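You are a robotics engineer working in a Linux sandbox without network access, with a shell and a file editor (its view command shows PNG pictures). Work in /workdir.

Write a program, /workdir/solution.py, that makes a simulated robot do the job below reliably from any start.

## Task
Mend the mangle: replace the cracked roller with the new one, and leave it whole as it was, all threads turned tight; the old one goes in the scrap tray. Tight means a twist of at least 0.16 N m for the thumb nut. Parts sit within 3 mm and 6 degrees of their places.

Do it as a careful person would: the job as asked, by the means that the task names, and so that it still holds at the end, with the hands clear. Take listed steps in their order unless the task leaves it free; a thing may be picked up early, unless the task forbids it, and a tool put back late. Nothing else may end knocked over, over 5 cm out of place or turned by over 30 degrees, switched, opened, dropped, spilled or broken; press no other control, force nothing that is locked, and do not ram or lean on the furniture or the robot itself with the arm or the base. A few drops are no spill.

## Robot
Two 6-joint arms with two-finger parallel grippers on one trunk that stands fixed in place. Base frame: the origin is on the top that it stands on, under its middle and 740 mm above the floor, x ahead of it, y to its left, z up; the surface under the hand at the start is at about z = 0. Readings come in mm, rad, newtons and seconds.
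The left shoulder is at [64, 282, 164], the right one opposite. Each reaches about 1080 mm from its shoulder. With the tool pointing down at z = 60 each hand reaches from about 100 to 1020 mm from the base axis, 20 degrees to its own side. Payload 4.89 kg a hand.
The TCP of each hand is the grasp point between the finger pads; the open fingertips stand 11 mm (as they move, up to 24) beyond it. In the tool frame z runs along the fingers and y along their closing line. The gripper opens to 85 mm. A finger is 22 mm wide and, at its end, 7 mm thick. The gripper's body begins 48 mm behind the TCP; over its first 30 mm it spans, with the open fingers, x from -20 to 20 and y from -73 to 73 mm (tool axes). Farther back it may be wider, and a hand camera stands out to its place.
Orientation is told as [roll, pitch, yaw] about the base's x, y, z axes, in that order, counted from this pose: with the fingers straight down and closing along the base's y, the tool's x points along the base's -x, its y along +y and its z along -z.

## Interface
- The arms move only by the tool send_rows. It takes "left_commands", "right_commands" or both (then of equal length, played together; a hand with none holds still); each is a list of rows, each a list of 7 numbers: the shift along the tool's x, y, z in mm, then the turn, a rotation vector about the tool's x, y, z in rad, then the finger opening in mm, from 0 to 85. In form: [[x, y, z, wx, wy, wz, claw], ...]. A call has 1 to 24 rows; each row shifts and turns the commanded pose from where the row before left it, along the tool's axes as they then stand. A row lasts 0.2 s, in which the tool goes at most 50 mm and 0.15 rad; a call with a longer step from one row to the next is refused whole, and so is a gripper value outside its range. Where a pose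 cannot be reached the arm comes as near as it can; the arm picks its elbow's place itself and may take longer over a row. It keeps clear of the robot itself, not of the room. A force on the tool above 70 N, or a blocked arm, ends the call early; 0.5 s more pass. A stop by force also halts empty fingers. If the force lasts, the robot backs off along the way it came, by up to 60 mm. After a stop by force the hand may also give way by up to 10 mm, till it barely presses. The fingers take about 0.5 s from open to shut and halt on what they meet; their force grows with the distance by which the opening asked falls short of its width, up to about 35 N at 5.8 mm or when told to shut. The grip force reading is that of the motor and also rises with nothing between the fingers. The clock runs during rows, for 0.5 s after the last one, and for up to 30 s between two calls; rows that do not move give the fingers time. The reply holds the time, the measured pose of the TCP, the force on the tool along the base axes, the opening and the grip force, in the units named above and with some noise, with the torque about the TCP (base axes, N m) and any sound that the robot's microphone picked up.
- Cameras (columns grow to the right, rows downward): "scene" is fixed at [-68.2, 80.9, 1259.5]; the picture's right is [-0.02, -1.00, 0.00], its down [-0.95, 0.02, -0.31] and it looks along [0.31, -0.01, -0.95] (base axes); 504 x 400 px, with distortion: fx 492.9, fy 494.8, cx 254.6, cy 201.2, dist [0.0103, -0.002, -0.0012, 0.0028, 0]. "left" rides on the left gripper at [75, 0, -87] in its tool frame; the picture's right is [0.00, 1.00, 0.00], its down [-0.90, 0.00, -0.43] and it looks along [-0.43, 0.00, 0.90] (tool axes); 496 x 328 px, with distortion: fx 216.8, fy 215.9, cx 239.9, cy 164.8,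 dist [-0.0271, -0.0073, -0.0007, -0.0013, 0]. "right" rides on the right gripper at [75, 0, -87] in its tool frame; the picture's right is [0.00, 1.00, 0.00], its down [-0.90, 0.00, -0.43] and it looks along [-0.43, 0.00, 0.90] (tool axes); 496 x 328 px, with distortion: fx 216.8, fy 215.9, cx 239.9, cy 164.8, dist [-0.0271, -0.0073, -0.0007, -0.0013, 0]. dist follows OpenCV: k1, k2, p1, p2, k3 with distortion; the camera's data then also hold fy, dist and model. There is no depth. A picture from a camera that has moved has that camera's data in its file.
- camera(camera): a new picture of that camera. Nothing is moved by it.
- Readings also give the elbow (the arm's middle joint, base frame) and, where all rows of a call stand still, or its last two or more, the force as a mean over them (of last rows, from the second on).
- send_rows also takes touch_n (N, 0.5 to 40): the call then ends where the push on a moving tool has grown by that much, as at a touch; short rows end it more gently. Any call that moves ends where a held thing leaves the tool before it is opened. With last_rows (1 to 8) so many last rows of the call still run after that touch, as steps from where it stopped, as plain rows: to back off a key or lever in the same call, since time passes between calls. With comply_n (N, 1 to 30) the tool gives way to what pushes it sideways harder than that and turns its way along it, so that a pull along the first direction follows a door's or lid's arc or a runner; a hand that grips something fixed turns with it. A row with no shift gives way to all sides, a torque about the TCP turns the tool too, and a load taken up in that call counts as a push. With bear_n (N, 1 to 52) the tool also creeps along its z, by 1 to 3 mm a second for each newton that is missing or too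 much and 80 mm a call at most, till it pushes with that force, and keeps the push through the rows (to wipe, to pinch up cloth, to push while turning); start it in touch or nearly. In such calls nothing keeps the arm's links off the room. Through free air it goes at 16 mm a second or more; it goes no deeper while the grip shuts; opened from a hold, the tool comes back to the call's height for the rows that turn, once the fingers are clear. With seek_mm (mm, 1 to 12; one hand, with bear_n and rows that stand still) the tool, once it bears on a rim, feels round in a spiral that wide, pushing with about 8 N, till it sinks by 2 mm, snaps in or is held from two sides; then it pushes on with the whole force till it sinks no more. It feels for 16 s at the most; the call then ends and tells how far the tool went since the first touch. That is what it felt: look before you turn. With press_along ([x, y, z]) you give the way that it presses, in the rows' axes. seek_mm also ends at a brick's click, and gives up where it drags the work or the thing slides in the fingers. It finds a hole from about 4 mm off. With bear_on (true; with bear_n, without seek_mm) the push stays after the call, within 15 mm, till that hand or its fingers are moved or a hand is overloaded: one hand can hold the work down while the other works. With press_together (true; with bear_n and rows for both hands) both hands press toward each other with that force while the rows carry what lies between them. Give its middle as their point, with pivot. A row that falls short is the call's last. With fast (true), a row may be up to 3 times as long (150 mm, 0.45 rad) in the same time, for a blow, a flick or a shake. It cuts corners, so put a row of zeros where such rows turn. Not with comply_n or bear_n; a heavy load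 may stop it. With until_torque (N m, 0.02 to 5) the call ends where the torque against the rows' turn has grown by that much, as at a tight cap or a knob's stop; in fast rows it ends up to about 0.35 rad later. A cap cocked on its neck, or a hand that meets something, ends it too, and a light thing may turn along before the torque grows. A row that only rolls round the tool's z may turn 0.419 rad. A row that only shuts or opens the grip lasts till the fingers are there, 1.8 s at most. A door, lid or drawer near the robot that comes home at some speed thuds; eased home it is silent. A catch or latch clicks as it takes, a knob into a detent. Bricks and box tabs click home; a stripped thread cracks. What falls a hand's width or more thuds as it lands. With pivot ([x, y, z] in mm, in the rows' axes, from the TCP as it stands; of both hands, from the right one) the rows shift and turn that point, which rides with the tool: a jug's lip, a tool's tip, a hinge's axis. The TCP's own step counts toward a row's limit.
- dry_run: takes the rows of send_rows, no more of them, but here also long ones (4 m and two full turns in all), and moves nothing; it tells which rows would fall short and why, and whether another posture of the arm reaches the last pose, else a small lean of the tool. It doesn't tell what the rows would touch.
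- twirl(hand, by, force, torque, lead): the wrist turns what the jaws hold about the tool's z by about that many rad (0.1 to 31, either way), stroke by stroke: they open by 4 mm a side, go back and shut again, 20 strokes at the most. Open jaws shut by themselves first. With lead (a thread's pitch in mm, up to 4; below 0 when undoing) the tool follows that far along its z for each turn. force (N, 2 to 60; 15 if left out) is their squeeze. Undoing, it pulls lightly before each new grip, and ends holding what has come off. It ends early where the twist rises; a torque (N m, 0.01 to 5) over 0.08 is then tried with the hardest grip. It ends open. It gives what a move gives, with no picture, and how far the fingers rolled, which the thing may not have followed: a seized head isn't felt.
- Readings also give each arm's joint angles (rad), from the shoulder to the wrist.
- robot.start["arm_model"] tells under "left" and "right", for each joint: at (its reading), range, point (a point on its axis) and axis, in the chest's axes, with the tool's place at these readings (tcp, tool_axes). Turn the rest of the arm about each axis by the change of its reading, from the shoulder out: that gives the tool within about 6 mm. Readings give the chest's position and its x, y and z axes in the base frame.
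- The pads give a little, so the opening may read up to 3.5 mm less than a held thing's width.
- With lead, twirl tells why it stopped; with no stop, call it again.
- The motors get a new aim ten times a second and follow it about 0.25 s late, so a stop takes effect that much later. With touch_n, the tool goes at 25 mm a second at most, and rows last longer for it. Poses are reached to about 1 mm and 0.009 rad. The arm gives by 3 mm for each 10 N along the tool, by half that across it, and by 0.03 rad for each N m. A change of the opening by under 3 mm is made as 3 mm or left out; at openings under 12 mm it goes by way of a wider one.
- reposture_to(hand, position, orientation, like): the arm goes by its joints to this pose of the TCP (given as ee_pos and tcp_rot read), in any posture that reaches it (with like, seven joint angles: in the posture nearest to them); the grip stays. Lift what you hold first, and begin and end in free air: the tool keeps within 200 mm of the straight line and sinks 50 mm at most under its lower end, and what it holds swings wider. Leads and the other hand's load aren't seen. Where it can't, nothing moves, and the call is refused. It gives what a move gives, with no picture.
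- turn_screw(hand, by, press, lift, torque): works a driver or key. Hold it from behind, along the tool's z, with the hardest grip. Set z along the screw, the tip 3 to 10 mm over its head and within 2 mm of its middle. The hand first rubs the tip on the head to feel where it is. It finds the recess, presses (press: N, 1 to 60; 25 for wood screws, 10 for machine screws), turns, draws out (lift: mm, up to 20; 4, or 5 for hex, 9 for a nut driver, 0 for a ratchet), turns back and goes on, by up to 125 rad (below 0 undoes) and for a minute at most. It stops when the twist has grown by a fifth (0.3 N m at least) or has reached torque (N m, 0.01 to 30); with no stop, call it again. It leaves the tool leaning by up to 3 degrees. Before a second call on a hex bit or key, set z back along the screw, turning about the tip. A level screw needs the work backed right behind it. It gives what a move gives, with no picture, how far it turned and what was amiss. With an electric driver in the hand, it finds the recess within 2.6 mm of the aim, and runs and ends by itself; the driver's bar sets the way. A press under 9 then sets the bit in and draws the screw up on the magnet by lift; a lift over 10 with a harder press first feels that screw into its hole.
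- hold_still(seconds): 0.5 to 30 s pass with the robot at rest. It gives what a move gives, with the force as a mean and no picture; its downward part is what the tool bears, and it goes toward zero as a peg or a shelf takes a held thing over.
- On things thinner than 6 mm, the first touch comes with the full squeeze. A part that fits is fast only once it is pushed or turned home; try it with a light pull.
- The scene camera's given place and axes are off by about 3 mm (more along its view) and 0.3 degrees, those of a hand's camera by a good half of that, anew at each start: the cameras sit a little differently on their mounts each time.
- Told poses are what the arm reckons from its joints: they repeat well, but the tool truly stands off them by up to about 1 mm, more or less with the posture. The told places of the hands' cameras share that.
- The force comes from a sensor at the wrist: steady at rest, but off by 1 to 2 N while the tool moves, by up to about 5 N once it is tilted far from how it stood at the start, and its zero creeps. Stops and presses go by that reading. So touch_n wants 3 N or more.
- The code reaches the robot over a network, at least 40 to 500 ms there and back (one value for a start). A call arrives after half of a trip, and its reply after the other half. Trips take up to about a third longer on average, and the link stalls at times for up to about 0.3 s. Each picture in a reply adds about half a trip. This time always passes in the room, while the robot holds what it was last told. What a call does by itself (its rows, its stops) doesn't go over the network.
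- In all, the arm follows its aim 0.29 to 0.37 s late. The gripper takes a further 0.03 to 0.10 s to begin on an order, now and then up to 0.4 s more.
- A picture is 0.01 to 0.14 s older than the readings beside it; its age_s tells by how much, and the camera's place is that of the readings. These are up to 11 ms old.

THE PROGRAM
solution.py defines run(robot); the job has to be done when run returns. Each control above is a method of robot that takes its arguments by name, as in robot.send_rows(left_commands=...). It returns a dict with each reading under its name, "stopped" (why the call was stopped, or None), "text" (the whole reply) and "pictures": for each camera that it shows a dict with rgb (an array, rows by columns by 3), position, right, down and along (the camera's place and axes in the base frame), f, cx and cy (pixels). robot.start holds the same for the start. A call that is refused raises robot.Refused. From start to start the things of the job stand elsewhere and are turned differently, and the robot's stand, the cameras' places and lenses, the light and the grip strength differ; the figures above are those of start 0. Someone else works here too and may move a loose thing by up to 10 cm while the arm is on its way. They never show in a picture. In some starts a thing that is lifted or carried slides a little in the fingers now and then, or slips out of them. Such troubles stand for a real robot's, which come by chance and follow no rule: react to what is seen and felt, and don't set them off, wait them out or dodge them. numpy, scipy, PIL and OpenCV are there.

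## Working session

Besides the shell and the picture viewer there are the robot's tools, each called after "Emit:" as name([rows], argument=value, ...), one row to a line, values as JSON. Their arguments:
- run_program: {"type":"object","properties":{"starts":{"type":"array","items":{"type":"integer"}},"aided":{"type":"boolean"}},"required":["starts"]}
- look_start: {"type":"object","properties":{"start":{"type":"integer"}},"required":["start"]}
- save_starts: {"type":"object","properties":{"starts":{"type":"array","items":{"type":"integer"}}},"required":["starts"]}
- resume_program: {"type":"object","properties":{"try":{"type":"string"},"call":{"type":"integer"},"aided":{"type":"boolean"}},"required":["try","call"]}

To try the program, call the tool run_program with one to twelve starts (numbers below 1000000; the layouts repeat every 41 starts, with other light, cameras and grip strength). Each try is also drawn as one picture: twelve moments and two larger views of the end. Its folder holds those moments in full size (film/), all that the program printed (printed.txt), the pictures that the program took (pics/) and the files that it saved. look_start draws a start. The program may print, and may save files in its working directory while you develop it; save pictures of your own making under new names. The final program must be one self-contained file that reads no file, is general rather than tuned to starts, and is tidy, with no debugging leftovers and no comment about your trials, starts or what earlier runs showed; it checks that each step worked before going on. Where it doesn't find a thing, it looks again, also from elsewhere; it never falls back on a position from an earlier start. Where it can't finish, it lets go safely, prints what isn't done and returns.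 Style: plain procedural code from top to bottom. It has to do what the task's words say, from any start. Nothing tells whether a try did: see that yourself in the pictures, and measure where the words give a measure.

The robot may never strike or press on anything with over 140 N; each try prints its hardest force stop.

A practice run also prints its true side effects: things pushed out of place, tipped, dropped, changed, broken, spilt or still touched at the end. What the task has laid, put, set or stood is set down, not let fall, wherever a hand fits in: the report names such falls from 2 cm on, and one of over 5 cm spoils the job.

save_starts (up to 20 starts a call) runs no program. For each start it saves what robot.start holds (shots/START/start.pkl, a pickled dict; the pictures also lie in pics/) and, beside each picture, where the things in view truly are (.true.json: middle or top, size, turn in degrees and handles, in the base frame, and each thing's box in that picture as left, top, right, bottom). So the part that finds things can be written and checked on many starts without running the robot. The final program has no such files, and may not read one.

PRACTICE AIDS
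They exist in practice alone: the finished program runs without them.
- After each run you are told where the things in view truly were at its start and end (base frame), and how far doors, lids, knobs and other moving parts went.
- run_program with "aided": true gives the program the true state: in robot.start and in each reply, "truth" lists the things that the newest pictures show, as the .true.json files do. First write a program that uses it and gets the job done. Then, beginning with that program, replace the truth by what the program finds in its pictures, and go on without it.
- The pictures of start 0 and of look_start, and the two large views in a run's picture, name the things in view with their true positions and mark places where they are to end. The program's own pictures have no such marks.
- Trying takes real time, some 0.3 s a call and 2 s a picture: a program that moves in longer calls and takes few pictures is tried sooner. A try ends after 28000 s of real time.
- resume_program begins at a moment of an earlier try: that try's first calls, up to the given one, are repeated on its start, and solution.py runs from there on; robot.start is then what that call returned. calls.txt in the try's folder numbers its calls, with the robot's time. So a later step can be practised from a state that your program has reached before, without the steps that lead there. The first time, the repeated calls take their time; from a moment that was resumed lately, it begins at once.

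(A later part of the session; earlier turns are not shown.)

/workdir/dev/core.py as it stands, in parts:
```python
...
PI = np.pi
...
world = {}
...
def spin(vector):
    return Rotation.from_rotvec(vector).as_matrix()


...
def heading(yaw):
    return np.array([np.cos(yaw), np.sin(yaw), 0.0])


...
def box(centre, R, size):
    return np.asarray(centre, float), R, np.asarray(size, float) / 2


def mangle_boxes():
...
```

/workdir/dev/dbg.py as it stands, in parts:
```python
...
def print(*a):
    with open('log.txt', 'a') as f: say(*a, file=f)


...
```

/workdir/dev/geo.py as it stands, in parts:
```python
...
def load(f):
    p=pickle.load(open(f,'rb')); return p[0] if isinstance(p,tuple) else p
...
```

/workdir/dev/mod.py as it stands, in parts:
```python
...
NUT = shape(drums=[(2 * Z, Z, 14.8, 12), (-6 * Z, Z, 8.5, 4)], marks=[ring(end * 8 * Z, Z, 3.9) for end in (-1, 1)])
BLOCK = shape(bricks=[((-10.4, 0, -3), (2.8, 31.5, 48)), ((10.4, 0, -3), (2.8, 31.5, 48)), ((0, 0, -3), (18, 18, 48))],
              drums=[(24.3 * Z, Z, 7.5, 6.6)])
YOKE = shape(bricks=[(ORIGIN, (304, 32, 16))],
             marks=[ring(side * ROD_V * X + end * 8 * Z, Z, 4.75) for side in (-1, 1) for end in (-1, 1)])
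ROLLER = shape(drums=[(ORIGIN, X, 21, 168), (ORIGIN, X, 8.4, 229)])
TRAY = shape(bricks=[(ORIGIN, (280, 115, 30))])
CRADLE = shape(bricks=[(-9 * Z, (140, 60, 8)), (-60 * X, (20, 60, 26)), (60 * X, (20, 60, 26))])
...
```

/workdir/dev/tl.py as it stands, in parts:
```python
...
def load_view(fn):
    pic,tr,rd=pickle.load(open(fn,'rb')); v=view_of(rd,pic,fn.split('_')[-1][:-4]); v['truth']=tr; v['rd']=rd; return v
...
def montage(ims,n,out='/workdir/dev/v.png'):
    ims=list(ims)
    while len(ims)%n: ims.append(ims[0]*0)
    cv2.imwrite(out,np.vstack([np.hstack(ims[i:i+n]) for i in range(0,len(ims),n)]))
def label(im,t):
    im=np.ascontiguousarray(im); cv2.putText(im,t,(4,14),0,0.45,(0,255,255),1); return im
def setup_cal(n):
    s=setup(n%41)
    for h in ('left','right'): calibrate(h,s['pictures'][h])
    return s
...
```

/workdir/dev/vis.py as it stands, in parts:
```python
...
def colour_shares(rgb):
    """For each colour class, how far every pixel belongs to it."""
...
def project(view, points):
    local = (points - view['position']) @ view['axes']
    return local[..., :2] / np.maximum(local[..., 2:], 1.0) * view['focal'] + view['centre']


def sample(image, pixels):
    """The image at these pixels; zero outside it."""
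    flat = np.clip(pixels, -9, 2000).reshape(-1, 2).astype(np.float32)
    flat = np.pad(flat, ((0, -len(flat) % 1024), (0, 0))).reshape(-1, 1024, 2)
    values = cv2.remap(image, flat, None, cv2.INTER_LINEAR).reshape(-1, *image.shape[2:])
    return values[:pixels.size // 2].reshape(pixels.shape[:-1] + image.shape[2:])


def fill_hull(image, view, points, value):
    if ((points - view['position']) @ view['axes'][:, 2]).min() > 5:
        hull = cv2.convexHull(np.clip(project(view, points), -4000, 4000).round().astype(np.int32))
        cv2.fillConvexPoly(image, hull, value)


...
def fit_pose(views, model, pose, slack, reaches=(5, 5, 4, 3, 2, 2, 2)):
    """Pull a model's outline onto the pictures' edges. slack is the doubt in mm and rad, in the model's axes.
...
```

View /workdir/dev/v.png

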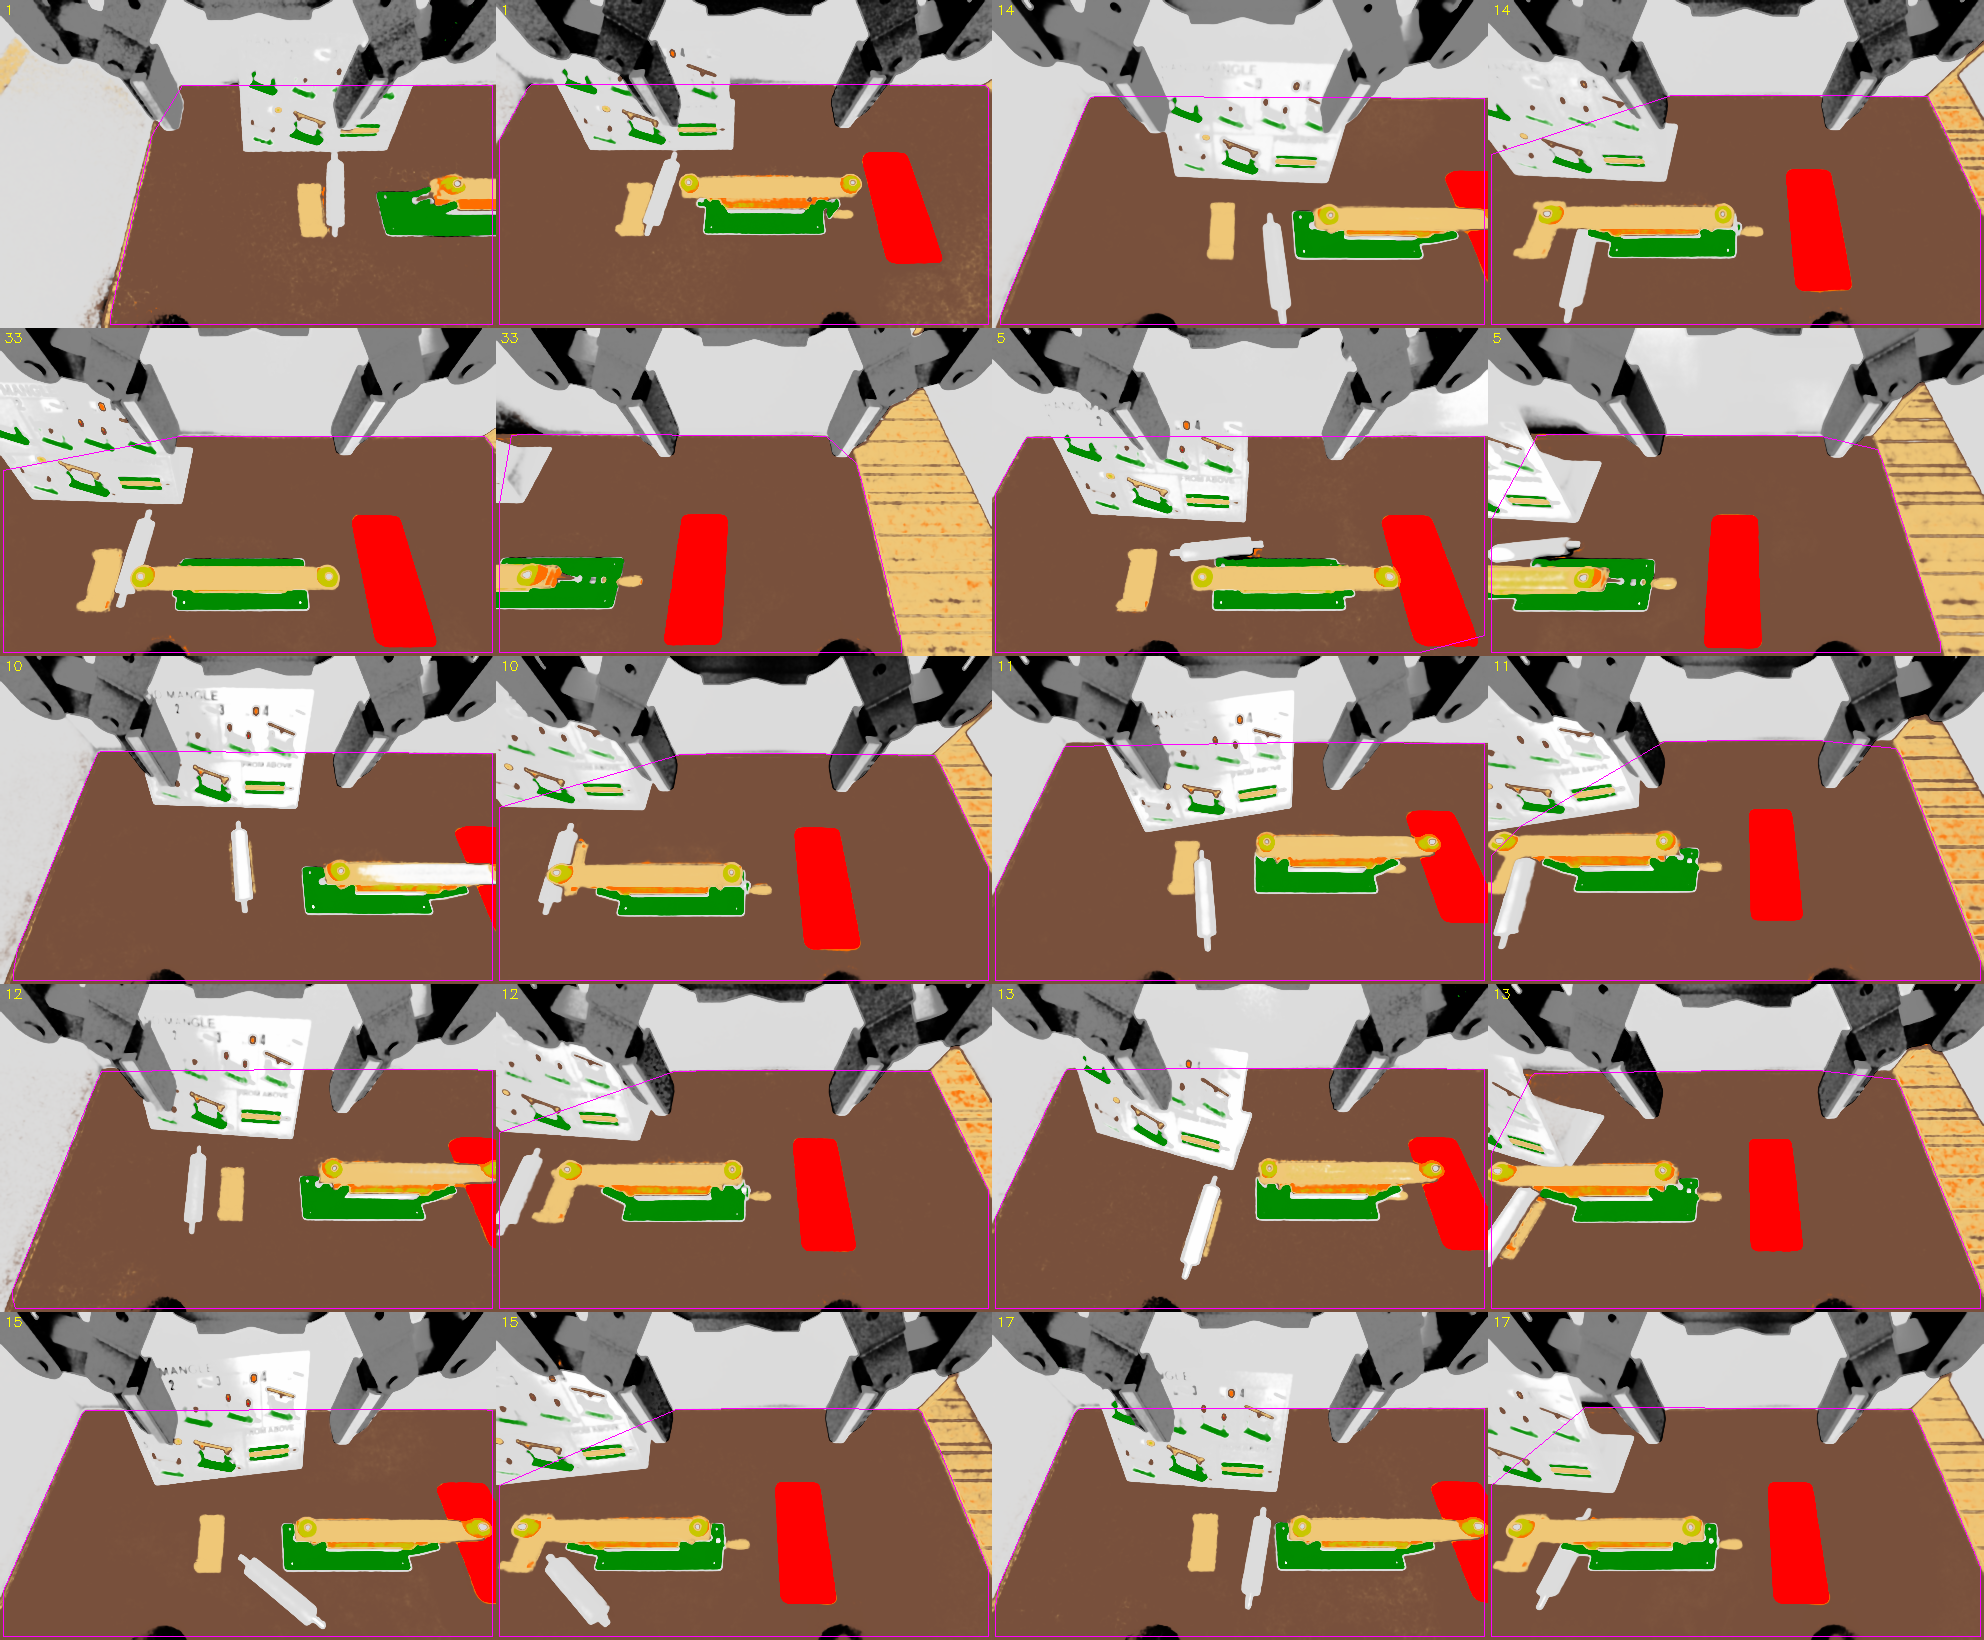

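```bash
cd /workdir; cat > dev/find.py <<'E'


# ---------------------------------------------------------------- finding things

UPRIGHT, ON_END, ON_SIDE, UPSIDE_DOWN = np.eye(3), spin(Y * PI / 2), spin(X * PI / 2), spin(X * PI)
LEANING = spin(X * -0.46)

# size: the box that holds its colours; rests: the ways it may lie; turns: how many headings are tried.
KINDS = {
    'nut': dict(model=NUT, size=(29, 29, 16), colours=('brass', 'orange', 'glare'),
                rests=(UPRIGHT, UPSIDE_DOWN, ON_SIDE), turns=12),
    'block': dict(model=BLOCK, size=(24, 32, 54), colours=('orange', 'brass', 'black'),
                  rests=(UPRIGHT, ON_END, ON_SIDE), turns=24),
    'yoke': dict(model=YOKE, size=(304, 32, 16), colours=('wood', 'brass', 'glare'), rests=(UPRIGHT, ON_SIDE), turns=45),
    'old roller': dict(model=ROLLER, size=(168, 42, 42), colours=('orange', 'brass'), rests=(UPRIGHT,), turns=21),
    'new roller': dict(model=ROLLER, size=(168, 42, 42), colours=('cream', 'glare'), rests=(UPRIGHT,), turns=21),
    'base': dict(size=(282, 110, 12), colours=('green',), rests=(UPRIGHT,), turns=15),
    'tray': dict(model=TRAY, size=(280, 115, 30), colours=('red',), rests=(UPRIGHT,), turns=15),
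    'cradle': dict(model=CRADLE, size=(140, 60, 26), colours=('wood', 'glare'), rests=(UPRIGHT,), turns=15),
    'leaflet': dict(size=(420, 2, 100), colours=('cream', 'glare', 'green'), rests=(LEANING,), turns=48),
}


def corners(solid):
    centre, R, half = solid
    return centre + (half * np.array(list(np.ndindex(2, 2, 2))) * 2 - half) @ R.T


def shares(view, *colours):
    if 'shares' not in view:
        view['shares'] = colour_shares(view['rgb'])
    return view['free'] * sum(view['shares'][colour] for colour in colours)


def cast(view, pixels, height):
    """Where the rays through these pixels come down to a height."""
    rays = np.c_[(pixels - view['centre']) / view['focal'], np.ones(len(pixels))] @ view['axes'].T
    return (view['position'] + rays * (height - view['position'][2]) / np.minimum(rays[:, 2:], -1e-3))[:, :2]


def table_bounds(views):
    """The lowest and the highest x and y at which the views show the table's top."""
    masks = [cv2.morphologyEx(np.uint8(shares(view, 'table') > 0.5), cv2.MORPH_OPEN, np.ones((9, 9))) for view in views]
    points = np.vstack([cast(view, np.argwhere(mask)[:, ::-1], 0) for view, mask in zip(views, masks)])
    return np.percentile(points, [0.03, 99.97], axis=0)


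def colour_layers(view, kind, hidden):
    """Where a kind's colours show, and where they could show: over the table and beside the hidden boxes."""
    free = view['free'].copy()
    low, high = world['table']
    ground = cast(view, np.argwhere(free >= 0)[:, ::-1], 0).reshape(*free.shape, 2)
    free[(ground[..., 0] > high[0]) | (ground[..., 1] < low[1]) | (ground[..., 1] > high[1])] = 0
    for solid in hidden:
        fill_hull(free, view, corners(solid), 0)
    return np.dstack([free * shares(view, *kind['colours']), free])


def colour_score(view, layers, size, rest, places):
    """How well a box at each of these places (x, y, z, yaw) is filled, and not overrun, by the colour."""
    half = np.array(size) / 2
    inner = half - np.minimum(0.3 * half, 5)
    inside = np.stack(np.meshgrid(*[np.linspace(-h, h, int(np.clip(h / 8 + 2, 2, 8))) for h in inner]), -1)
    inside = inside.reshape(-1, 3) @ rest.T
    a, b, c = np.abs(rest) @ half
    top = np.array([point for t in np.linspace(-0.7, 0.7, 5) for sign in (-1, 1)
                    for point in ((t * a, sign * (b + 5), c), (sign * (a + 5), t * b, c))])
    points = np.vstack([inside, top, top * (1, 1, -1)])
    cos, sin = np.cos(places[:, 3:]), np.sin(places[:, 3:])
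    turned = np.dstack([cos * points[:, 0] - sin * points[:, 1], sin * points[:, 0] + cos * points[:, 1],
                        np.broadcast_to(points[:, 2], (len(places), len(points)))])
    values = sample(layers, project(view, places[:, None, :3] + turned))
    filled, seen = values[:, :len(inside)].mean(axis=1).T
    overrun = values[:, len(inside):, 0].reshape(len(places), 2, -1).min(axis=1).mean(axis=1)
    return 2 * filled / (1 + seen) - 0.8 * overrun


def search(view, kind, hidden=(), near=None, radius=150.0, floor=0.0):
    """Rough poses of a kind of thing that rests at the height floor, best first, each with its score."""
    layers = colour_layers(view, kind, hidden)
    pixels = np.argwhere(layers[..., 0] > 0.5)[:, ::-1]
    found = []
    for rest in kind['rests']:
        half = np.abs(rest) @ kind['size'] / 2
        pitch, height, turn = half[:2].min() / 3, floor + half[2], 2 * PI / kind['turns']
        seeds = cast(view, pixels, height)
        if near is not None:
            seeds = seeds[np.linalg.norm(seeds - near[:2], axis=1) < radius]
        seeds = np.unique((seeds / pitch).round(), axis=0) * pitch
        seeds = seeds[::len(seeds) // 1200 + 1]
        places = np.array([(x, y, height, turn * i) for x, y in seeds for i in range(kind['turns'])])
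        scores = colour_score(view, layers, kind['size'], rest, places) if len(seeds) else np.zeros(1)
        for _ in range(3):
            if scores.max() < 0.2:
                break
            place = places[scores.argmax()]
            scores[np.linalg.norm(places[:, :2] - place[:2], axis=1) < half[:2].max()] = 0
            for shrink in (1.0, 0.7, 0.4, 0.2):
                steps = np.array(list(np.ndindex(5, 5, 1, 5))) - (2, 2, 0, 2)
                tries = place + steps * shrink * (pitch, pitch, 0, turn / 2)
                merit = colour_score(view, layers, kind['size'], rest, tries)
                place = tries[merit > merit.max() - 0.005].mean(axis=0)
            found.append((merit.max(), (place[:3], spin(Z * place[3]) @ rest)))
    return sorted(found, key=lambda entry: -entry[0])
E
sed -i '/^LEAFLET = /d' dev/mod.py
cat > dev/t9.py <<'E'
import os; os.environ['SRC']='core vis mod find'
exec(open('/workdir/dev/tl.py').read())
import json
NAMES={'base':'yoke bar','yoke':'yoke bar','new roller':'new roller','tray':'scrap tray','cradle':'roller cradle','leaflet':'mangle leaflet'}
for d in sorted(glob.glob('/workdir/runs/01[56]_start*')):
    n=int(d.split('start')[1]); setup_cal(n)
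    vs=[load_view(f) for f in sorted(glob.glob(d+'/p00[12]*'))]
    T={}
    for f in sorted(glob.glob(d+'/p0*.pkl')):
        for t in pickle.load(open(f,'rb'))[1]: T.setdefault(t['name'],t)
    T['scrap tray']=dict(centre=T['scrap']['top'],yaw=T['scrap']['yaw']+90)
    world['table']=table_bounds(vs)
    print(n,'table',(world['table']-T['yoke bar']['centre'][:2]).round().tolist())
    hidden=[]; near=None
    for k in ('base','yoke','tray','leaflet','new roller','cradle'):
        t0=time.time(); out=[]
        res=[]
        for v in vs[:2]:
            f=search(v,KINDS[k],hidden,floor=193 if k=='yoke' else 0,near=near if k=='yoke' else None,radius=50)
            res+=[(s,p,v) for s,p in f[:1]]
            out.append([round(float(s),2) for s,p in f[:3]])
        s,(p,R),v=max(res,key=lambda r:r[0])
        t=T.get(NAMES[k]); e=p-t['centre'] if t else p; yaw=np.degrees(np.arctan2(R[1,0],R[0,0]))
        if k=='leaflet' and t: e=spin(Z*np.radians(t['yaw'])).T@e
        q,Q,sh=p,R,0
        if 'model' in KINDS[k]: (q,Q),sh=fit_pose([v],KINDS[k]['model'],(p,R),np.array([8,8,8 if k=='new roller' else 1,0,0,0.1]))
        print('   ',k,out,e.round(0),round((yaw-t['yaw']+90)%180-90,1) if t else None,'fit',(q-t['centre'] if t else q).round(1),round(sh,2),round(time.time()-t0,1))
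        if k=='base': near=p
        if k=='yoke': q=np.array(t['centre'],float); world['origin']=q*[1,1,0]; world['yaw']=0; hidden+=mangle_boxes()[1:]+[box(q+8*Z,Q,(310,36,34))]
        if k=='leaflet': hidden.append(box(q+98*Q[:,2],Q,(430,10,300)))
        if k=='new roller': hidden.append(box(q,Q,(168,42,42)))
E
python dev/t9.py
```

```text
1 table [[-240.0, -773.0], [451.0, 801.0]]
    base [[0.73, 0.55, 0.38], [0.44, 0.39, 0.23]] [  -2.   -0. -195.] -1.2 fit [  -1.5   -0.3 -195. ] 0 0.1
    yoke [[0.47], [0.81, 0.78]] [-1.  3.  0.] 0.3 fit [ 0.4 -0.9 -0.1] 0.36 0.4
    tray [[], [0.95, 0.55, 0.47]] [ 1. -3. 11.] 0.0 fit [ 4.2  1.2 10.7] 0.58 0.1
    leaflet [[0.88, 0.75, 0.72], [0.88, 0.83, 0.65]] [  54. -120.  -88.] 83.0 fit [-120.3  -54.2  -87.8] 0 1.2
    new roller [[0.82, 0.74, 0.68], [0.86, 0.75, 0.7]] [154. -95.   0.] -78.4 fit [154.2 -95.   -6. ] 0.44 0.4
    cradle [[0.96, 0.63, 0.49], [0.9, 0.52, 0.48]] [-2.  0.  0.] -1.2 fit [ 0.7 -3.3 -0. ] 0.43 0.1
14 table [[-186.0, -794.0], [456.0, 803.0]]
    base [[0.44, 0.27], [0.38, 0.28]] [   2.   50. -195.] 1.2 fit [   1.8   50.  -195. ] 0 0.1
    yoke [[0.9, 0.74], [0.83, 0.77]] [0. 5. 0.] -0.1 fit [-1.1  1.4  0.1] 0.47 0.5
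    tray [[0.51], [0.97, 0.6, 0.4]] [ 4. -4. 11.] 1.2 fit [ 1.4  1.8 11.2] 0.46 0.1
    leaflet [[0.85, 0.78, 0.7], [0.82, 0.81, 0.66]] [-43. 155. -88.] 3.0 fit [157.4  34.3 -87.8] 0 1.0
    new roller [[0.85, 0.82, 0.77], [0.84, 0.83, 0.75]] [ 270. -156.    0.] -33.0 fit [ 264.5 -156.5   -3.6] 0.34 0.6
    cradle [[0.95, 0.54, 0.53], [0.66, 0.53, 0.21]] [-1.  0.  0.] 0.0 fit [ 0.1  1.2 -0. ] 0.48 0.2
33 table [[-138.0, -790.0], [452.0, 716.0]]
    base [[0.31, 0.27, 0.23], [0.7, 0.47]] [   0.   -4. -195.] 0.0 fit [   0.5   -4.3 -195. ] 0 0.1
    yoke [[0.86, 0.79], []] [-3. -4.  0.] 0.5 fit [-1.  -4.7  0. ] 0.57 0.2
    tray [[1.0, 0.57, 0.55], [0.94, 0.66, 0.55]] [ 0. -1. 11.] 0.0 fit [ 1.7  2.4 10.6] 0.49 0.1
    leaflet [[0.82, 0.79, 0.67], [0.61, 0.49, 0.46]] [ 149. -115.  -88.] 84.0 fit [-120.  -144.4  -87.8] 0 1.1
    new roller [[1.0, 0.78, 0.74], [0.87, 0.66, 0.6]] [225. -65.   0.] 0.1 fit [224.4 -68.4  -2.6] 0.3 0.3
    cradle [[0.73, 0.53, 0.4], []] [-2.  6.  0.] -1.0 fit [ 1.1 -0.  -0.1] 0.37 0.1
5 table [[-135.0, -794.0], [452.0, 796.0]]
    base [[0.29, 0.25], [0.59, 0.33, 0.27]] [   2.   -7. -195.] 1.2 fit [   2.3   -7.  -195. ] 0 0.1
    yoke [[0.86, 0.77], [0.68, 0.57]] [-2.  1.  0.] 0.0 fit [ 0.   3.8 -0.1] 0.6 0.3
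    tray [[0.99, 0.64, 0.53], [0.97, 0.57, 0.41]] [ 0. -4. 11.] 0.0 fit [ 2.6 -0.3 10.5] 0.54 0.1
    leaflet [[0.85, 0.73, 0.66], [0.76, 0.63, 0.57]] [437. 431.  45.] None fit [437.2 431.1  45.2] 0 1.1
    new roller [[0.86, 0.79, 0.73], [0.86, 0.78, 0.72]] [ 1. -2.  0.] -0.0 fit [ 1.7 -0.2 -4. ] 0.78 0.5
    cradle [[0.95, 0.58, 0.54], [0.69, 0.65, 0.61]] [259. 477.  13.] None fit [260.7 478.3  13. ] 0.32 0.2
10 table [[-185.0, -788.0], [450.0, 805.0]]
    base [[0.51, 0.32, 0.24], [0.4]] [   3.   10. -195.] -0.0 fit [   2.7    9.7 -195. ] 0 0.1
    yoke [[0.73, 0.65], [0.86, 0.75]] [-1. -1.  0.] 1.2 fit [-1.4  0.4 -0.1] 0.44 0.4
    tray [[0.44], [0.99, 0.6, 0.41]] [-2. -2. 11.] -0.0 fit [-3.2  2.3 10.7] 0.5 0.1
    leaflet [[0.84, 0.62, 0.53], [0.87, 0.78, 0.56]] [  7. -85. -88.] -7.9 fit [-85.   -3.7 -87.8] 0 0.9
    new roller [[0.85, 0.8, 0.76], [0.82, 0.72, 0.71]] [ 292. -156.  -15.] -19.7 fit [ 295.7 -156.6  -12.2] 0.37 0.4
    cradle [[0.7, 0.69, 0.58], [0.43, 0.38, 0.33]] [302. -67.   0.] 76.2 fit [296.3 -62.3  -0.1] 0.35 0.1
11 table [[-235.0, -794.0], [456.0, 801.0]]
    base [[0.45, 0.37, 0.35], [0.56, 0.42, 0.3]] [   1.  -10. -195.] -0.0 fit [   1.3   -9.7 -195. ] 0 0.1
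    yoke [[0.9, 0.77], [0.84, 0.78]] [-1.  2.  0.] 0.0 fit [-0.5  0.2 -0.1] 0.39 0.6
    tray [[0.91, 0.63, 0.42], [0.94, 0.43, 0.39]] [ 2. -2. 11.] 1.2 fit [ 5.5 -1.1 10.7] 0.63 0.1
    leaflet [[0.88, 0.83, 0.63], [0.87, 0.84, 0.65]] [ 65. 141. -88.] -11.0 fit [151.1 -37.3 -87.8] 0 1.5
    new roller [[0.9, 0.75, 0.74], [0.9, 0.79, 0.79]] [-1. -1.  0.] -0.4 fit [-1.7  0.7 -1.7] 0.56 0.6
    cradle [[0.88, 0.69, 0.64], [0.68, 0.59, 0.55]] [-3. -1.  0.] 0.0 fit [-0.8 -0.1 -0. ] 0.34 0.2
12 table [[-236.0, -791.0], [447.0, 803.0]]
    base [[0.57, 0.31], [0.46, 0.36, 0.35]] [   1.   10. -195.] 0.0 fit [   1.3    9.7 -195. ] 0 0.1
    yoke [[0.87, 0.72], [0.8, 0.74]] [-0.  6.  0.] 0.0 fit [ 0.8  0.8 -0.1] 0.44 0.4
    tray [[0.53, 0.36, 0.29], [0.96, 0.42, 0.4]] [ 0.  0. 11.] 0.6 fit [ 2.9  1.7 11.1] 0.49 0.1
    leaflet [[0.85, 0.84, 0.6], [0.85, 0.77, 0.65]] [ 14. -88. -88.] -7.8 fit [-88.7  -7.7 -87.8] 0 1.1
    new roller [[0.91, 0.81, 0.76], [0.89, 0.81, 0.71]] [-1.  1.  0.] 1.4 fit [ 2.4  2.4 -5.5] 0.61 0.5
    cradle [[0.95, 0.65, 0.64], [0.72, 0.57, 0.48]] [-1.  0.  0.] 0.0 fit [ 1.4  0.8 -0. ] 0.58 0.2
13 table [[-235.0, -790.0], [450.0, 801.0]]
    base [[0.52, 0.35, 0.31], [0.5, 0.3]] [   0.    7. -195.] 1.2 fit [   0.3    6.8 -195. ] 0 0.1
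    yoke [[0.87, 0.77], [0.92, 0.77]] [-0. 15.  0.] 0.0 fit [-1.7 11.9 -0.2] 0.35 0.6
    tray [[0.9, 0.64, 0.4], [0.97, 0.4, 0.38]] [ 0.  2. 11.] 0.0 fit [ 2.1 -0.1 10.8] 0.63 0.1
    leaflet [[0.81, 0.74, 0.67], [0.8, 0.71, 0.66]] [  5. -86. -88.] -4.2 fit [-84.4  19.4 -87.8] 0 1.2
    new roller [[0.79, 0.78, 0.78], [0.8, 0.77, 0.76]] [  6.  21. -15.] 0.7 fit [  3.8  21.1 -19. ] 0.5 0.5
    cradle [[0.67, 0.61, 0.6], [0.53, 0.48, 0.45]] [236. -59.   0.] -11.0 fit [243.  -65.6   0.1] 0.38 0.2
15 table [[-186.0, -791.0], [447.0, 801.0]]
    base [[0.41, 0.33, 0.28], [0.42, 0.27]] [ -33.  -21. -195.] 16.8 fit [ -33.5  -20.6 -195. ] 0 0.1
    yoke [[0.88, 0.79], [0.89, 0.75]] [-2. -2.  0.] 0.4 fit [-0.3 -2.6 -0. ] 0.39 0.4
    tray [[0.74, 0.46], [0.97, 0.6, 0.41]] [-2.  0. 11.] 0.0 fit [-1.8  1.3 11.2] 0.6 0.1
    leaflet [[0.82, 0.62, 0.62], [0.87, 0.8, 0.65]] [  2. -84. -88.] -8.7 fit [-83.1 -12.  -87.8] 0 1.1
    new roller [[0.88, 0.81, 0.81], [0.85, 0.84, 0.8]] [418. -74.   0.] -60.7 fit [417.7 -74.6   1.9] 0.39 0.6
    cradle [[0.98, 0.61, 0.53], [0.65, 0.56, 0.5]] [-3.  0.  0.] 0.0 fit [-1.2  0.5 -0.1] 0.53 0.2
17 table [[-187.0, -793.0], [453.0, 802.0]]
    base [[0.44, 0.27, 0.23], [0.41, 0.31, 0.28]] [   4.    7. -195.] -0.0 fit [   3.7    7.3 -195. ] 0 0.1
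    yoke [[0.87, 0.79], [0.87, 0.76]] [3. 2. 0.] -1.2 fit [ 1.3  0.6 -0.2] 0.47 0.4
    tray [[0.71, 0.35], [0.88, 0.6, 0.41]] [-3.  0. 11.] 0.0 fit [-2.4  0.2 11.1] 0.58 0.1
    leaflet [[0.81, 0.74, 0.73], [0.81, 0.71, 0.65]] [ -6. -82. -88.] -6.9 fit [-81.1  12.2 -87.8] 0 1.4
    new roller [[0.83, 0.79, 0.78], [0.77, 0.73, 0.64]] [ 3. -1.  0.] 0.7 fit [ 2.   0.8 -1. ] 0.72 0.5
    cradle [[0.98, 0.56, 0.55], [0.66, 0.38, 0.36]] [2. 0. 0.] 0.0 fit [ 3.   0.5 -0.1] 0.5 0.1
19 table [[-237.0, -789.0], [448.0, 802.0]]
    base [[0.53, 0.34, 0.25], [0.48, 0.31, 0.21]] [   1.   10. -195.] 1.2 fit [   1.3   10.5 -195. ] 0 0.1
    yoke [[0.89, 0.79], [0.83, 0.75]] [-1.  4.  0.] 0.0 fit [-0.4  1.5 -0.2] 0.42 0.5
    tray [[0.91, 0.6, 0.52], [0.91, 0.4, 0.39]] [ 0. -2. 11.] -0.0 fit [ 3.9 -0.2 10.8] 0.56 0.1
    leaflet [[0.82, 0.66, 0.58], [0.93, 0.71, 0.67]] [-20.  35. -88.] -11.1 fit [ 33.   22.7 -87.8] 0 0.9
    new roller [[0.85, 0.8, 0.79], [0.87, 0.81, 0.8]] [237.  88.   0.] 46.2 fit [242.8  87.8   3.4] 0.19 0.5
    cradle [[0.98, 0.66, 0.28], [0.72, 0.65, 0.63]] [-2.  0.  0.] 0.0 fit [-0.1  1.5 -0. ] 0.4 0.1
2 table [[-236.0, -793.0], [453.0, 800.0]]
    base [[0.55, 0.42, 0.33], [0.52, 0.33]] [   1.    6. -195.] 1.2 fit [   1.3    5.5 -195. ] 0 0.1
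    yoke [[0.94, 0.77], [0.87, 0.73]] [ 0. -1.  0.] 0.0 fit [ 2.  -0.  -0.2] 0.49 0.5
    tray [[0.75, 0.52, 0.46], [0.99, 0.55, 0.4]] [ 2.  0. 11.] 0.0 fit [ 3.7  0.7 11. ] 0.55 0.1
    leaflet [[0.83, 0.75, 0.62], [0.92, 0.71, 0.65]] [-31.  29. -88.] -10.9 fit [ 29.4  31.3 -87.8] 0 1.0
    new roller [[0.88, 0.83, 0.8], [0.86, 0.8, 0.79]] [230. -49.   0.] 1.0 fit [226.2 -47.2   0.5] 0.37 0.4
    cradle [[0.97, 0.56, 0.42], [0.71, 0.64, 0.52]] [ 0. -2.  0.] 0.0 fit [ 2.6 -0.5 -0. ] 0.45 0.1
3 table [[-184.0, -795.0], [453.0, 798.0]]
    base [[0.41, 0.26], [0.42, 0.33, 0.29]] [  -6.  -12. -195.] -2.6 fit [  -6.4  -11.6 -195. ] 0 0.1
    yoke [[0.9, 0.78], [0.9, 0.77]] [ 1. -1.  0.] -0.8 fit [ 0.1 -0.2 -0. ] 0.42 0.4
    tray [[0.68, 0.34], [0.96, 0.59, 0.42]] [ 0. -4. 11.] 0.0 fit [-1.7 -0.1 10.8] 0.58 0.1
    leaflet [[0.8, 0.77, 0.71], [0.78, 0.7, 0.65]] [ -5. -88. -88.] -5.8 fit [-87.9  -0.9 -87.8] 0 1.2
    new roller [[0.82, 0.75, 0.73], [0.85, 0.79, 0.74]] [-2.  3.  0.] 0.6 fit [-0.2  1.4 -4.2] 0.42 0.5
    cradle [[0.96, 0.58, 0.56], [0.6, 0.56, 0.5]] [-2. -2.  0.] 0.0 fit [-0.4 -1.1 -0. ] 0.43 0.1
4 table [[-136.0, -791.0], [451.0, 796.0]]
    base [[0.28, 0.27, 0.27], [0.55]] [   2.  -40. -195.] 1.2 fit [   2.3  -40.  -195. ] 0 0.1
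    yoke [[0.88, 0.79], [0.74, 0.58]] [-2.  1.  0.] 0.5 fit [ 0.5 -0.9  0.1] 0.54 0.4
    tray [[0.92, 0.54, 0.46], [0.98, 0.66, 0.41]] [ 0. -1. 11.] 0.0 fit [ 2.4 -0.4 10. ] 0.63 0.1
    leaflet [[0.87, 0.84, 0.61], [0.71, 0.56, 0.53]] [-198.   79.  -88.] -17.1 fit [ 64.5 203.3 -87.8] 0 0.9
    new roller [[0.85, 0.82, 0.74], [0.85, 0.85, 0.83]] [ 4. -3.  0.] -3.5 fit [ 2.4 -0.2 -2.3] 0.5 0.4
    cradle [[0.94, 0.41, 0.38], [0.28]] [ 1. -3.  0.] 0.0 fit [ 4.1 -1.2 -0. ] 0.29 0.1
6 table [[-237.0, -791.0], [451.0, 798.0]]
    base [[0.53, 0.34, 0.27], [0.49, 0.32, 0.27]] [   1.   10. -195.] 1.2 fit [   1.3   10.5 -195. ] 0 0.1
    yoke [[0.88, 0.79], [0.8, 0.74]] [-0.  2.  0.] 0.0 fit [ 0.6 -0.2 -0.1] 0.4 0.5
    tray [[0.91, 0.63, 0.42], [0.97, 0.45, 0.4]] [ 2. -2. 11.] 0.0 fit [ 4.2 -0.4 10.7] 0.64 0.1
    leaflet [[0.88, 0.74, 0.7], [0.84, 0.7, 0.67]] [ -8. -89. -88.] -7.2 fit [-88.5 -10.6 -87.8] 0 1.1
    new roller [[0.87, 0.83, 0.77], [0.88, 0.78, 0.76]] [-2.  2.  0.] -0.3 fit [ 1.7  2.1 -4. ] 0.47 0.4
    cradle [[0.97, 0.49, 0.49], [0.6, 0.54, 0.54]] [-2. -1.  0.] 0.8 fit [ 0.4 -0.3 -0. ] 0.38 0.1
8 table [[-187.0, -792.0], [451.0, 797.0]]
    base [[0.43, 0.28, 0.25], [0.43, 0.28, 0.24]] [   4.  -11. -195.] -2.4 fit [   3.7  -11.  -195. ] 0 0.1
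    yoke [[0.87, 0.79], [0.87, 0.76]] [-0. -4.  0.] 0.8 fit [ 0.8 -3.8 -0.1] 0.4 0.5
    tray [[0.71, 0.35], [0.95, 0.59, 0.43]] [ 0. -4. 11.] 0.0 fit [-0.3 -0.2 11.2] 0.58 0.1
    leaflet [[0.85, 0.72, 0.58], [0.87, 0.71, 0.55]] [ 12. -84. -88.] -8.6 fit [-83.3 -13.7 -87.8] 0 1.0
    new roller [[0.86, 0.82, 0.77], [0.77, 0.74, 0.71]] [-1. -1.  0.] -0.2 fit [ 2.  -1.4 -7.7] 0.69 0.4
    cradle [[0.98, 0.55, 0.55], [0.67, 0.54, 0.23]] [-1. -2.  0.] 0.0 fit [ 0.4 -1.5 -0.1] 0.49 0.1
```

```bash
cd /workdir; python - <<'E'
s=open('dev/find.py').read()
s=s.replace("""    'leaflet': dict(size=(420, 2, 100), colours=('cream', 'glare', 'green'), rests=(LEANING,), turns=48),
""","").replace("LEANING = spin(X * -0.46)\n","")
s=s.replace("def colour_layers(view, kind, hidden):","def colour_layers(view, colours, hidden):").replace("shares(view, *kind['colours']), free]","shares(view, *colours), free]").replace("colour_layers(view, kind, hidden)","colour_layers(view, kind['colours'], hidden)")
s=s.replace("Where a kind's colours show","Where the colours show").replace("> high[0])","> high[0] - 8)")
s+='''

def leaflet_boxes(views):
    """Boxes for the leaflet, a tent of card, from the long line in which its front meets the table."""
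    points = []
    for view in views:
        card = np.uint8(colour_layers(view, ('cream', 'glare'), ())[..., 0] > 0.5)
        card = cv2.morphologyEx(card, cv2.MORPH_OPEN, np.ones((4, 4)))
        beside = cv2.dilate(np.uint8(shares(view, 'table') > 0.5), np.ones((3, 3)))
        points.append(cast(view, np.argwhere(card & beside)[:, ::-1], 0))
    points = np.vstack(points + [np.zeros((1, 2))])
    best = points[:0]
    for yaw in np.arange(-0.7, 0.7, 0.012):
        depth = points @ heading(yaw)[:2]
        for level in np.unique((depth / 4).round()) * 4:
            inliers = points[np.abs(depth - level) < 4]
            if len(inliers) > len(best):
                best, R, front = inliers, spin(Z * yaw), level
    across = np.sort(best @ R[:2, 1])
    across = max(np.split(across, np.flatnonzero(np.diff(across) > 120) + 1), key=len)
    if np.ptp(across) < 250:
        return []
    foot, width = R @ (front, (across[0] + across[-1]) / 2, 0), 420 + abs(420 - np.ptp(across))
    return [box(foot + R @ (70, 0, 131), R @ spin(Y * 0.46), (8, width, 296)),
            box(foot + R @ (162, 0, 133), R, (64, width, 266)), box(foot + R @ (115, 0, 40), R, (150, width, 80))]
'''
open('dev/find.py','w').write(s)
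s=open('dev/t9.py').read()
s=s.replace("        t0=time.time(); out=[]\n","""        t0=time.time(); out=[]
        if k=='leaflet':
            b=leaflet_boxes(vs); t=T.get(NAMES[k]); hidden+=b; LB=b
            c=b[1][0]-b[1][1]@(66,0,0)
            print('    leaflet',(c-t['centre'] if t else c).round(), round(np.degrees(np.arctan2(b[1][1][1,0],b[1][1][0,0]))-(t['yaw']+90 if t else 0),1), b[1][2][1]*2, round(time.time()-t0,1))
            continue
""").replace("        print('   ',k,out","        if k in('new roller','cradle'): print('   ',k,out")
s+='''
    for v in vs:
        im=np.ascontiguousarray((255*(v['rgb'][:,:,::-1].clip(0,255)/255.)**0.8).astype(np.uint8))
        for b in LB[:1]:
            cv2.polylines(im,[cv2.convexHull(project(v,corners(b)).round().astype(np.int32))],True,(255,0,255),1)
        IMS.append(label(im[::-1,::-1],str(n)))
montage(IMS[:16],4)
'''
s=s.replace("import json\n","import json\nIMS=[]\n")
open('dev/t9.py','w').write(s)
E
python dev/t9.py | grep -v table
```

```text
Traceback (most recent call last):
  File "/workdir/dev/t9.py", line 20, in <module>
    c=b[1][0]-b[1][1]@(66,0,0)
      ~^^^
IndexError: list index out of range
```

View /workdir/dev/v.png

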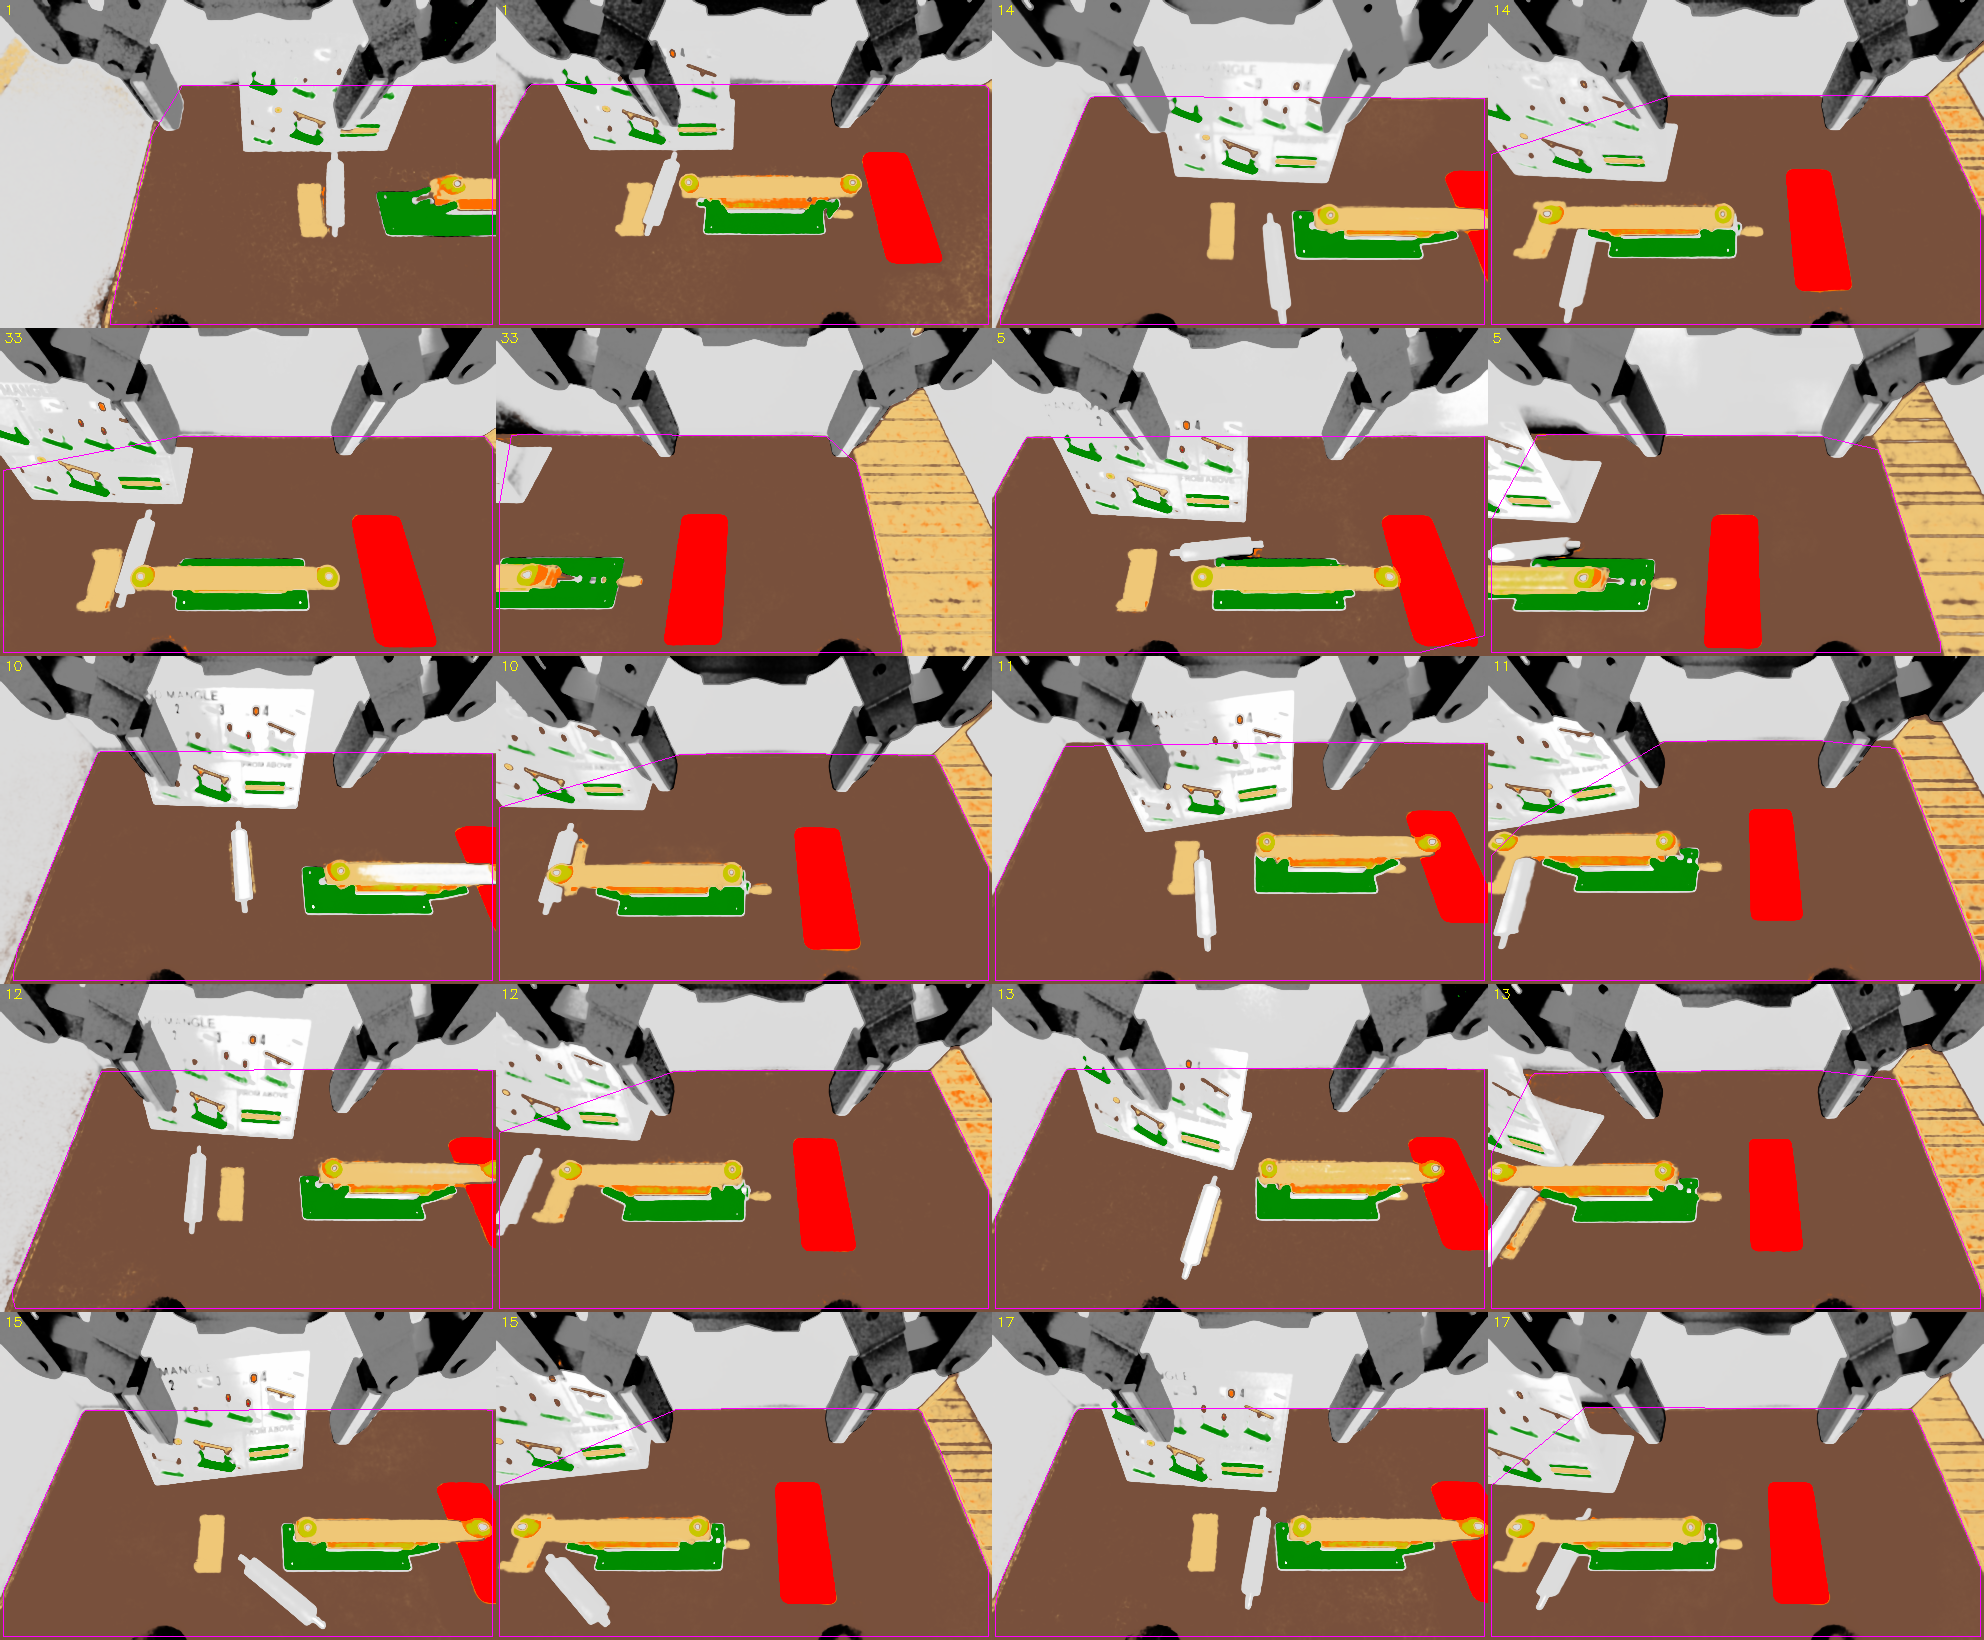

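```bash
cd /workdir; cat > dev/t11.py <<'E'
import os; os.environ['SRC']='core vis mod find'
exec(open('/workdir/dev/tl.py').read())
d='/workdir/runs/015_start1'; setup_cal(1)
vs=[load_view(f) for f in sorted(glob.glob(d+'/p00[12]*'))]
world['table']=table_bounds(vs)
for view in vs:
    card = np.uint8(colour_layers(view, ('cream', 'glare'), ())[..., 0] > 0.5)
    card = cv2.morphologyEx(card, cv2.MORPH_OPEN, np.ones((4, 4)))
    for k in (3,5,7):
        beside = cv2.dilate(np.uint8(shares(view, 'table') > 0.5), np.ones((k, k)))
        print(k,(card&beside).sum())
    print({c:view['shares'][c][172:182,200].round(1).tolist() for c in ('table','wood','cream','glare','grey')})
E
python dev/t11.py
```

```text
3 513
5 1205
7 1922
{'table': [1.0, 1.0, 1.0, 1.0, 0.20000000298023224, 0.0, 0.0, 0.0, 0.0, 0.0], 'wood': [0.0, 0.0, 0.0, 0.0, 0.0, 0.0, 0.0, 0.0, 0.0, 0.0], 'cream': [0.0, 0.0, 0.0, 0.0, 0.800000011920929, 1.0, 1.0, 1.0, 1.0, 1.0], 'glare': [0.0, 0.0, 0.0, 0.0, 0.0, 0.0, 0.0, 0.0, 0.0, 0.0], 'grey': [0.0, 0.0, 0.0, 0.0, 0.0, 0.0, 0.0, 0.0, 0.0, 0.0]}
3 433
5 1118
7 1823
{'table': [1.0, 1.0, 1.0, 1.0, 1.0, 1.0, 1.0, 1.0, 1.0, 1.0], 'wood': [0.0, 0.0, 0.0, 0.0, 0.0, 0.0, 0.0, 0.0, 0.0, 0.0], 'cream': [0.0, 0.0, 0.0, 0.0, 0.0, 0.0, 0.0, 0.0, 0.0, 0.0], 'glare': [0.0, 0.0, 0.0, 0.0, 0.0, 0.0, 0.0, 0.0, 0.0, 0.0], 'grey': [0.0, 0.0, 0.0, 0.0, 0.0, 0.0, 0.0, 0.0, 0.0, 0.0]}
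```

```bash
cd /workdir; cat >> dev/t11.py <<'E'
points=[]
for view in vs:
    card = np.uint8(colour_layers(view, ('cream', 'glare'), ())[..., 0] > 0.5)
    card = cv2.morphologyEx(card, cv2.MORPH_OPEN, np.ones((4, 4)))
    beside = cv2.dilate(np.uint8(shares(view, 'table') > 0.5), np.ones((3, 3)))
    points.append(cast(view, np.argwhere(card & beside)[:, ::-1], 0))
im=np.zeros((900,1700,3),np.uint8)
for P,c in zip(points,((0,255,0),(0,128,255))):
    for x,y in P: cv2.circle(im,(int(700-y),int(880-x)),1,c,-1)
cv2.imwrite('/workdir/dev/v.png',im[:,:1100])
print(world['table'],leaflet_boxes(vs))
E
python dev/t11.py | tail -3
```

```text
{'table': [1.0, 1.0, 1.0, 1.0, 1.0, 1.0, 1.0, 1.0, 1.0, 1.0], 'wood': [0.0, 0.0, 0.0, 0.0, 0.0, 0.0, 0.0, 0.0, 0.0, 0.0], 'cream': [0.0, 0.0, 0.0, 0.0, 0.0, 0.0, 0.0, 0.0, 0.0, 0.0], 'glare': [0.0, 0.0, 0.0, 0.0, 0.0, 0.0, 0.0, 0.0, 0.0, 0.0], 'grey': [0.0, 0.0, 0.0, 0.0, 0.0, 0.0, 0.0, 0.0, 0.0, 0.0]}
[[  108.18 -1022.18]
 [  799.31   552.27]] []
```

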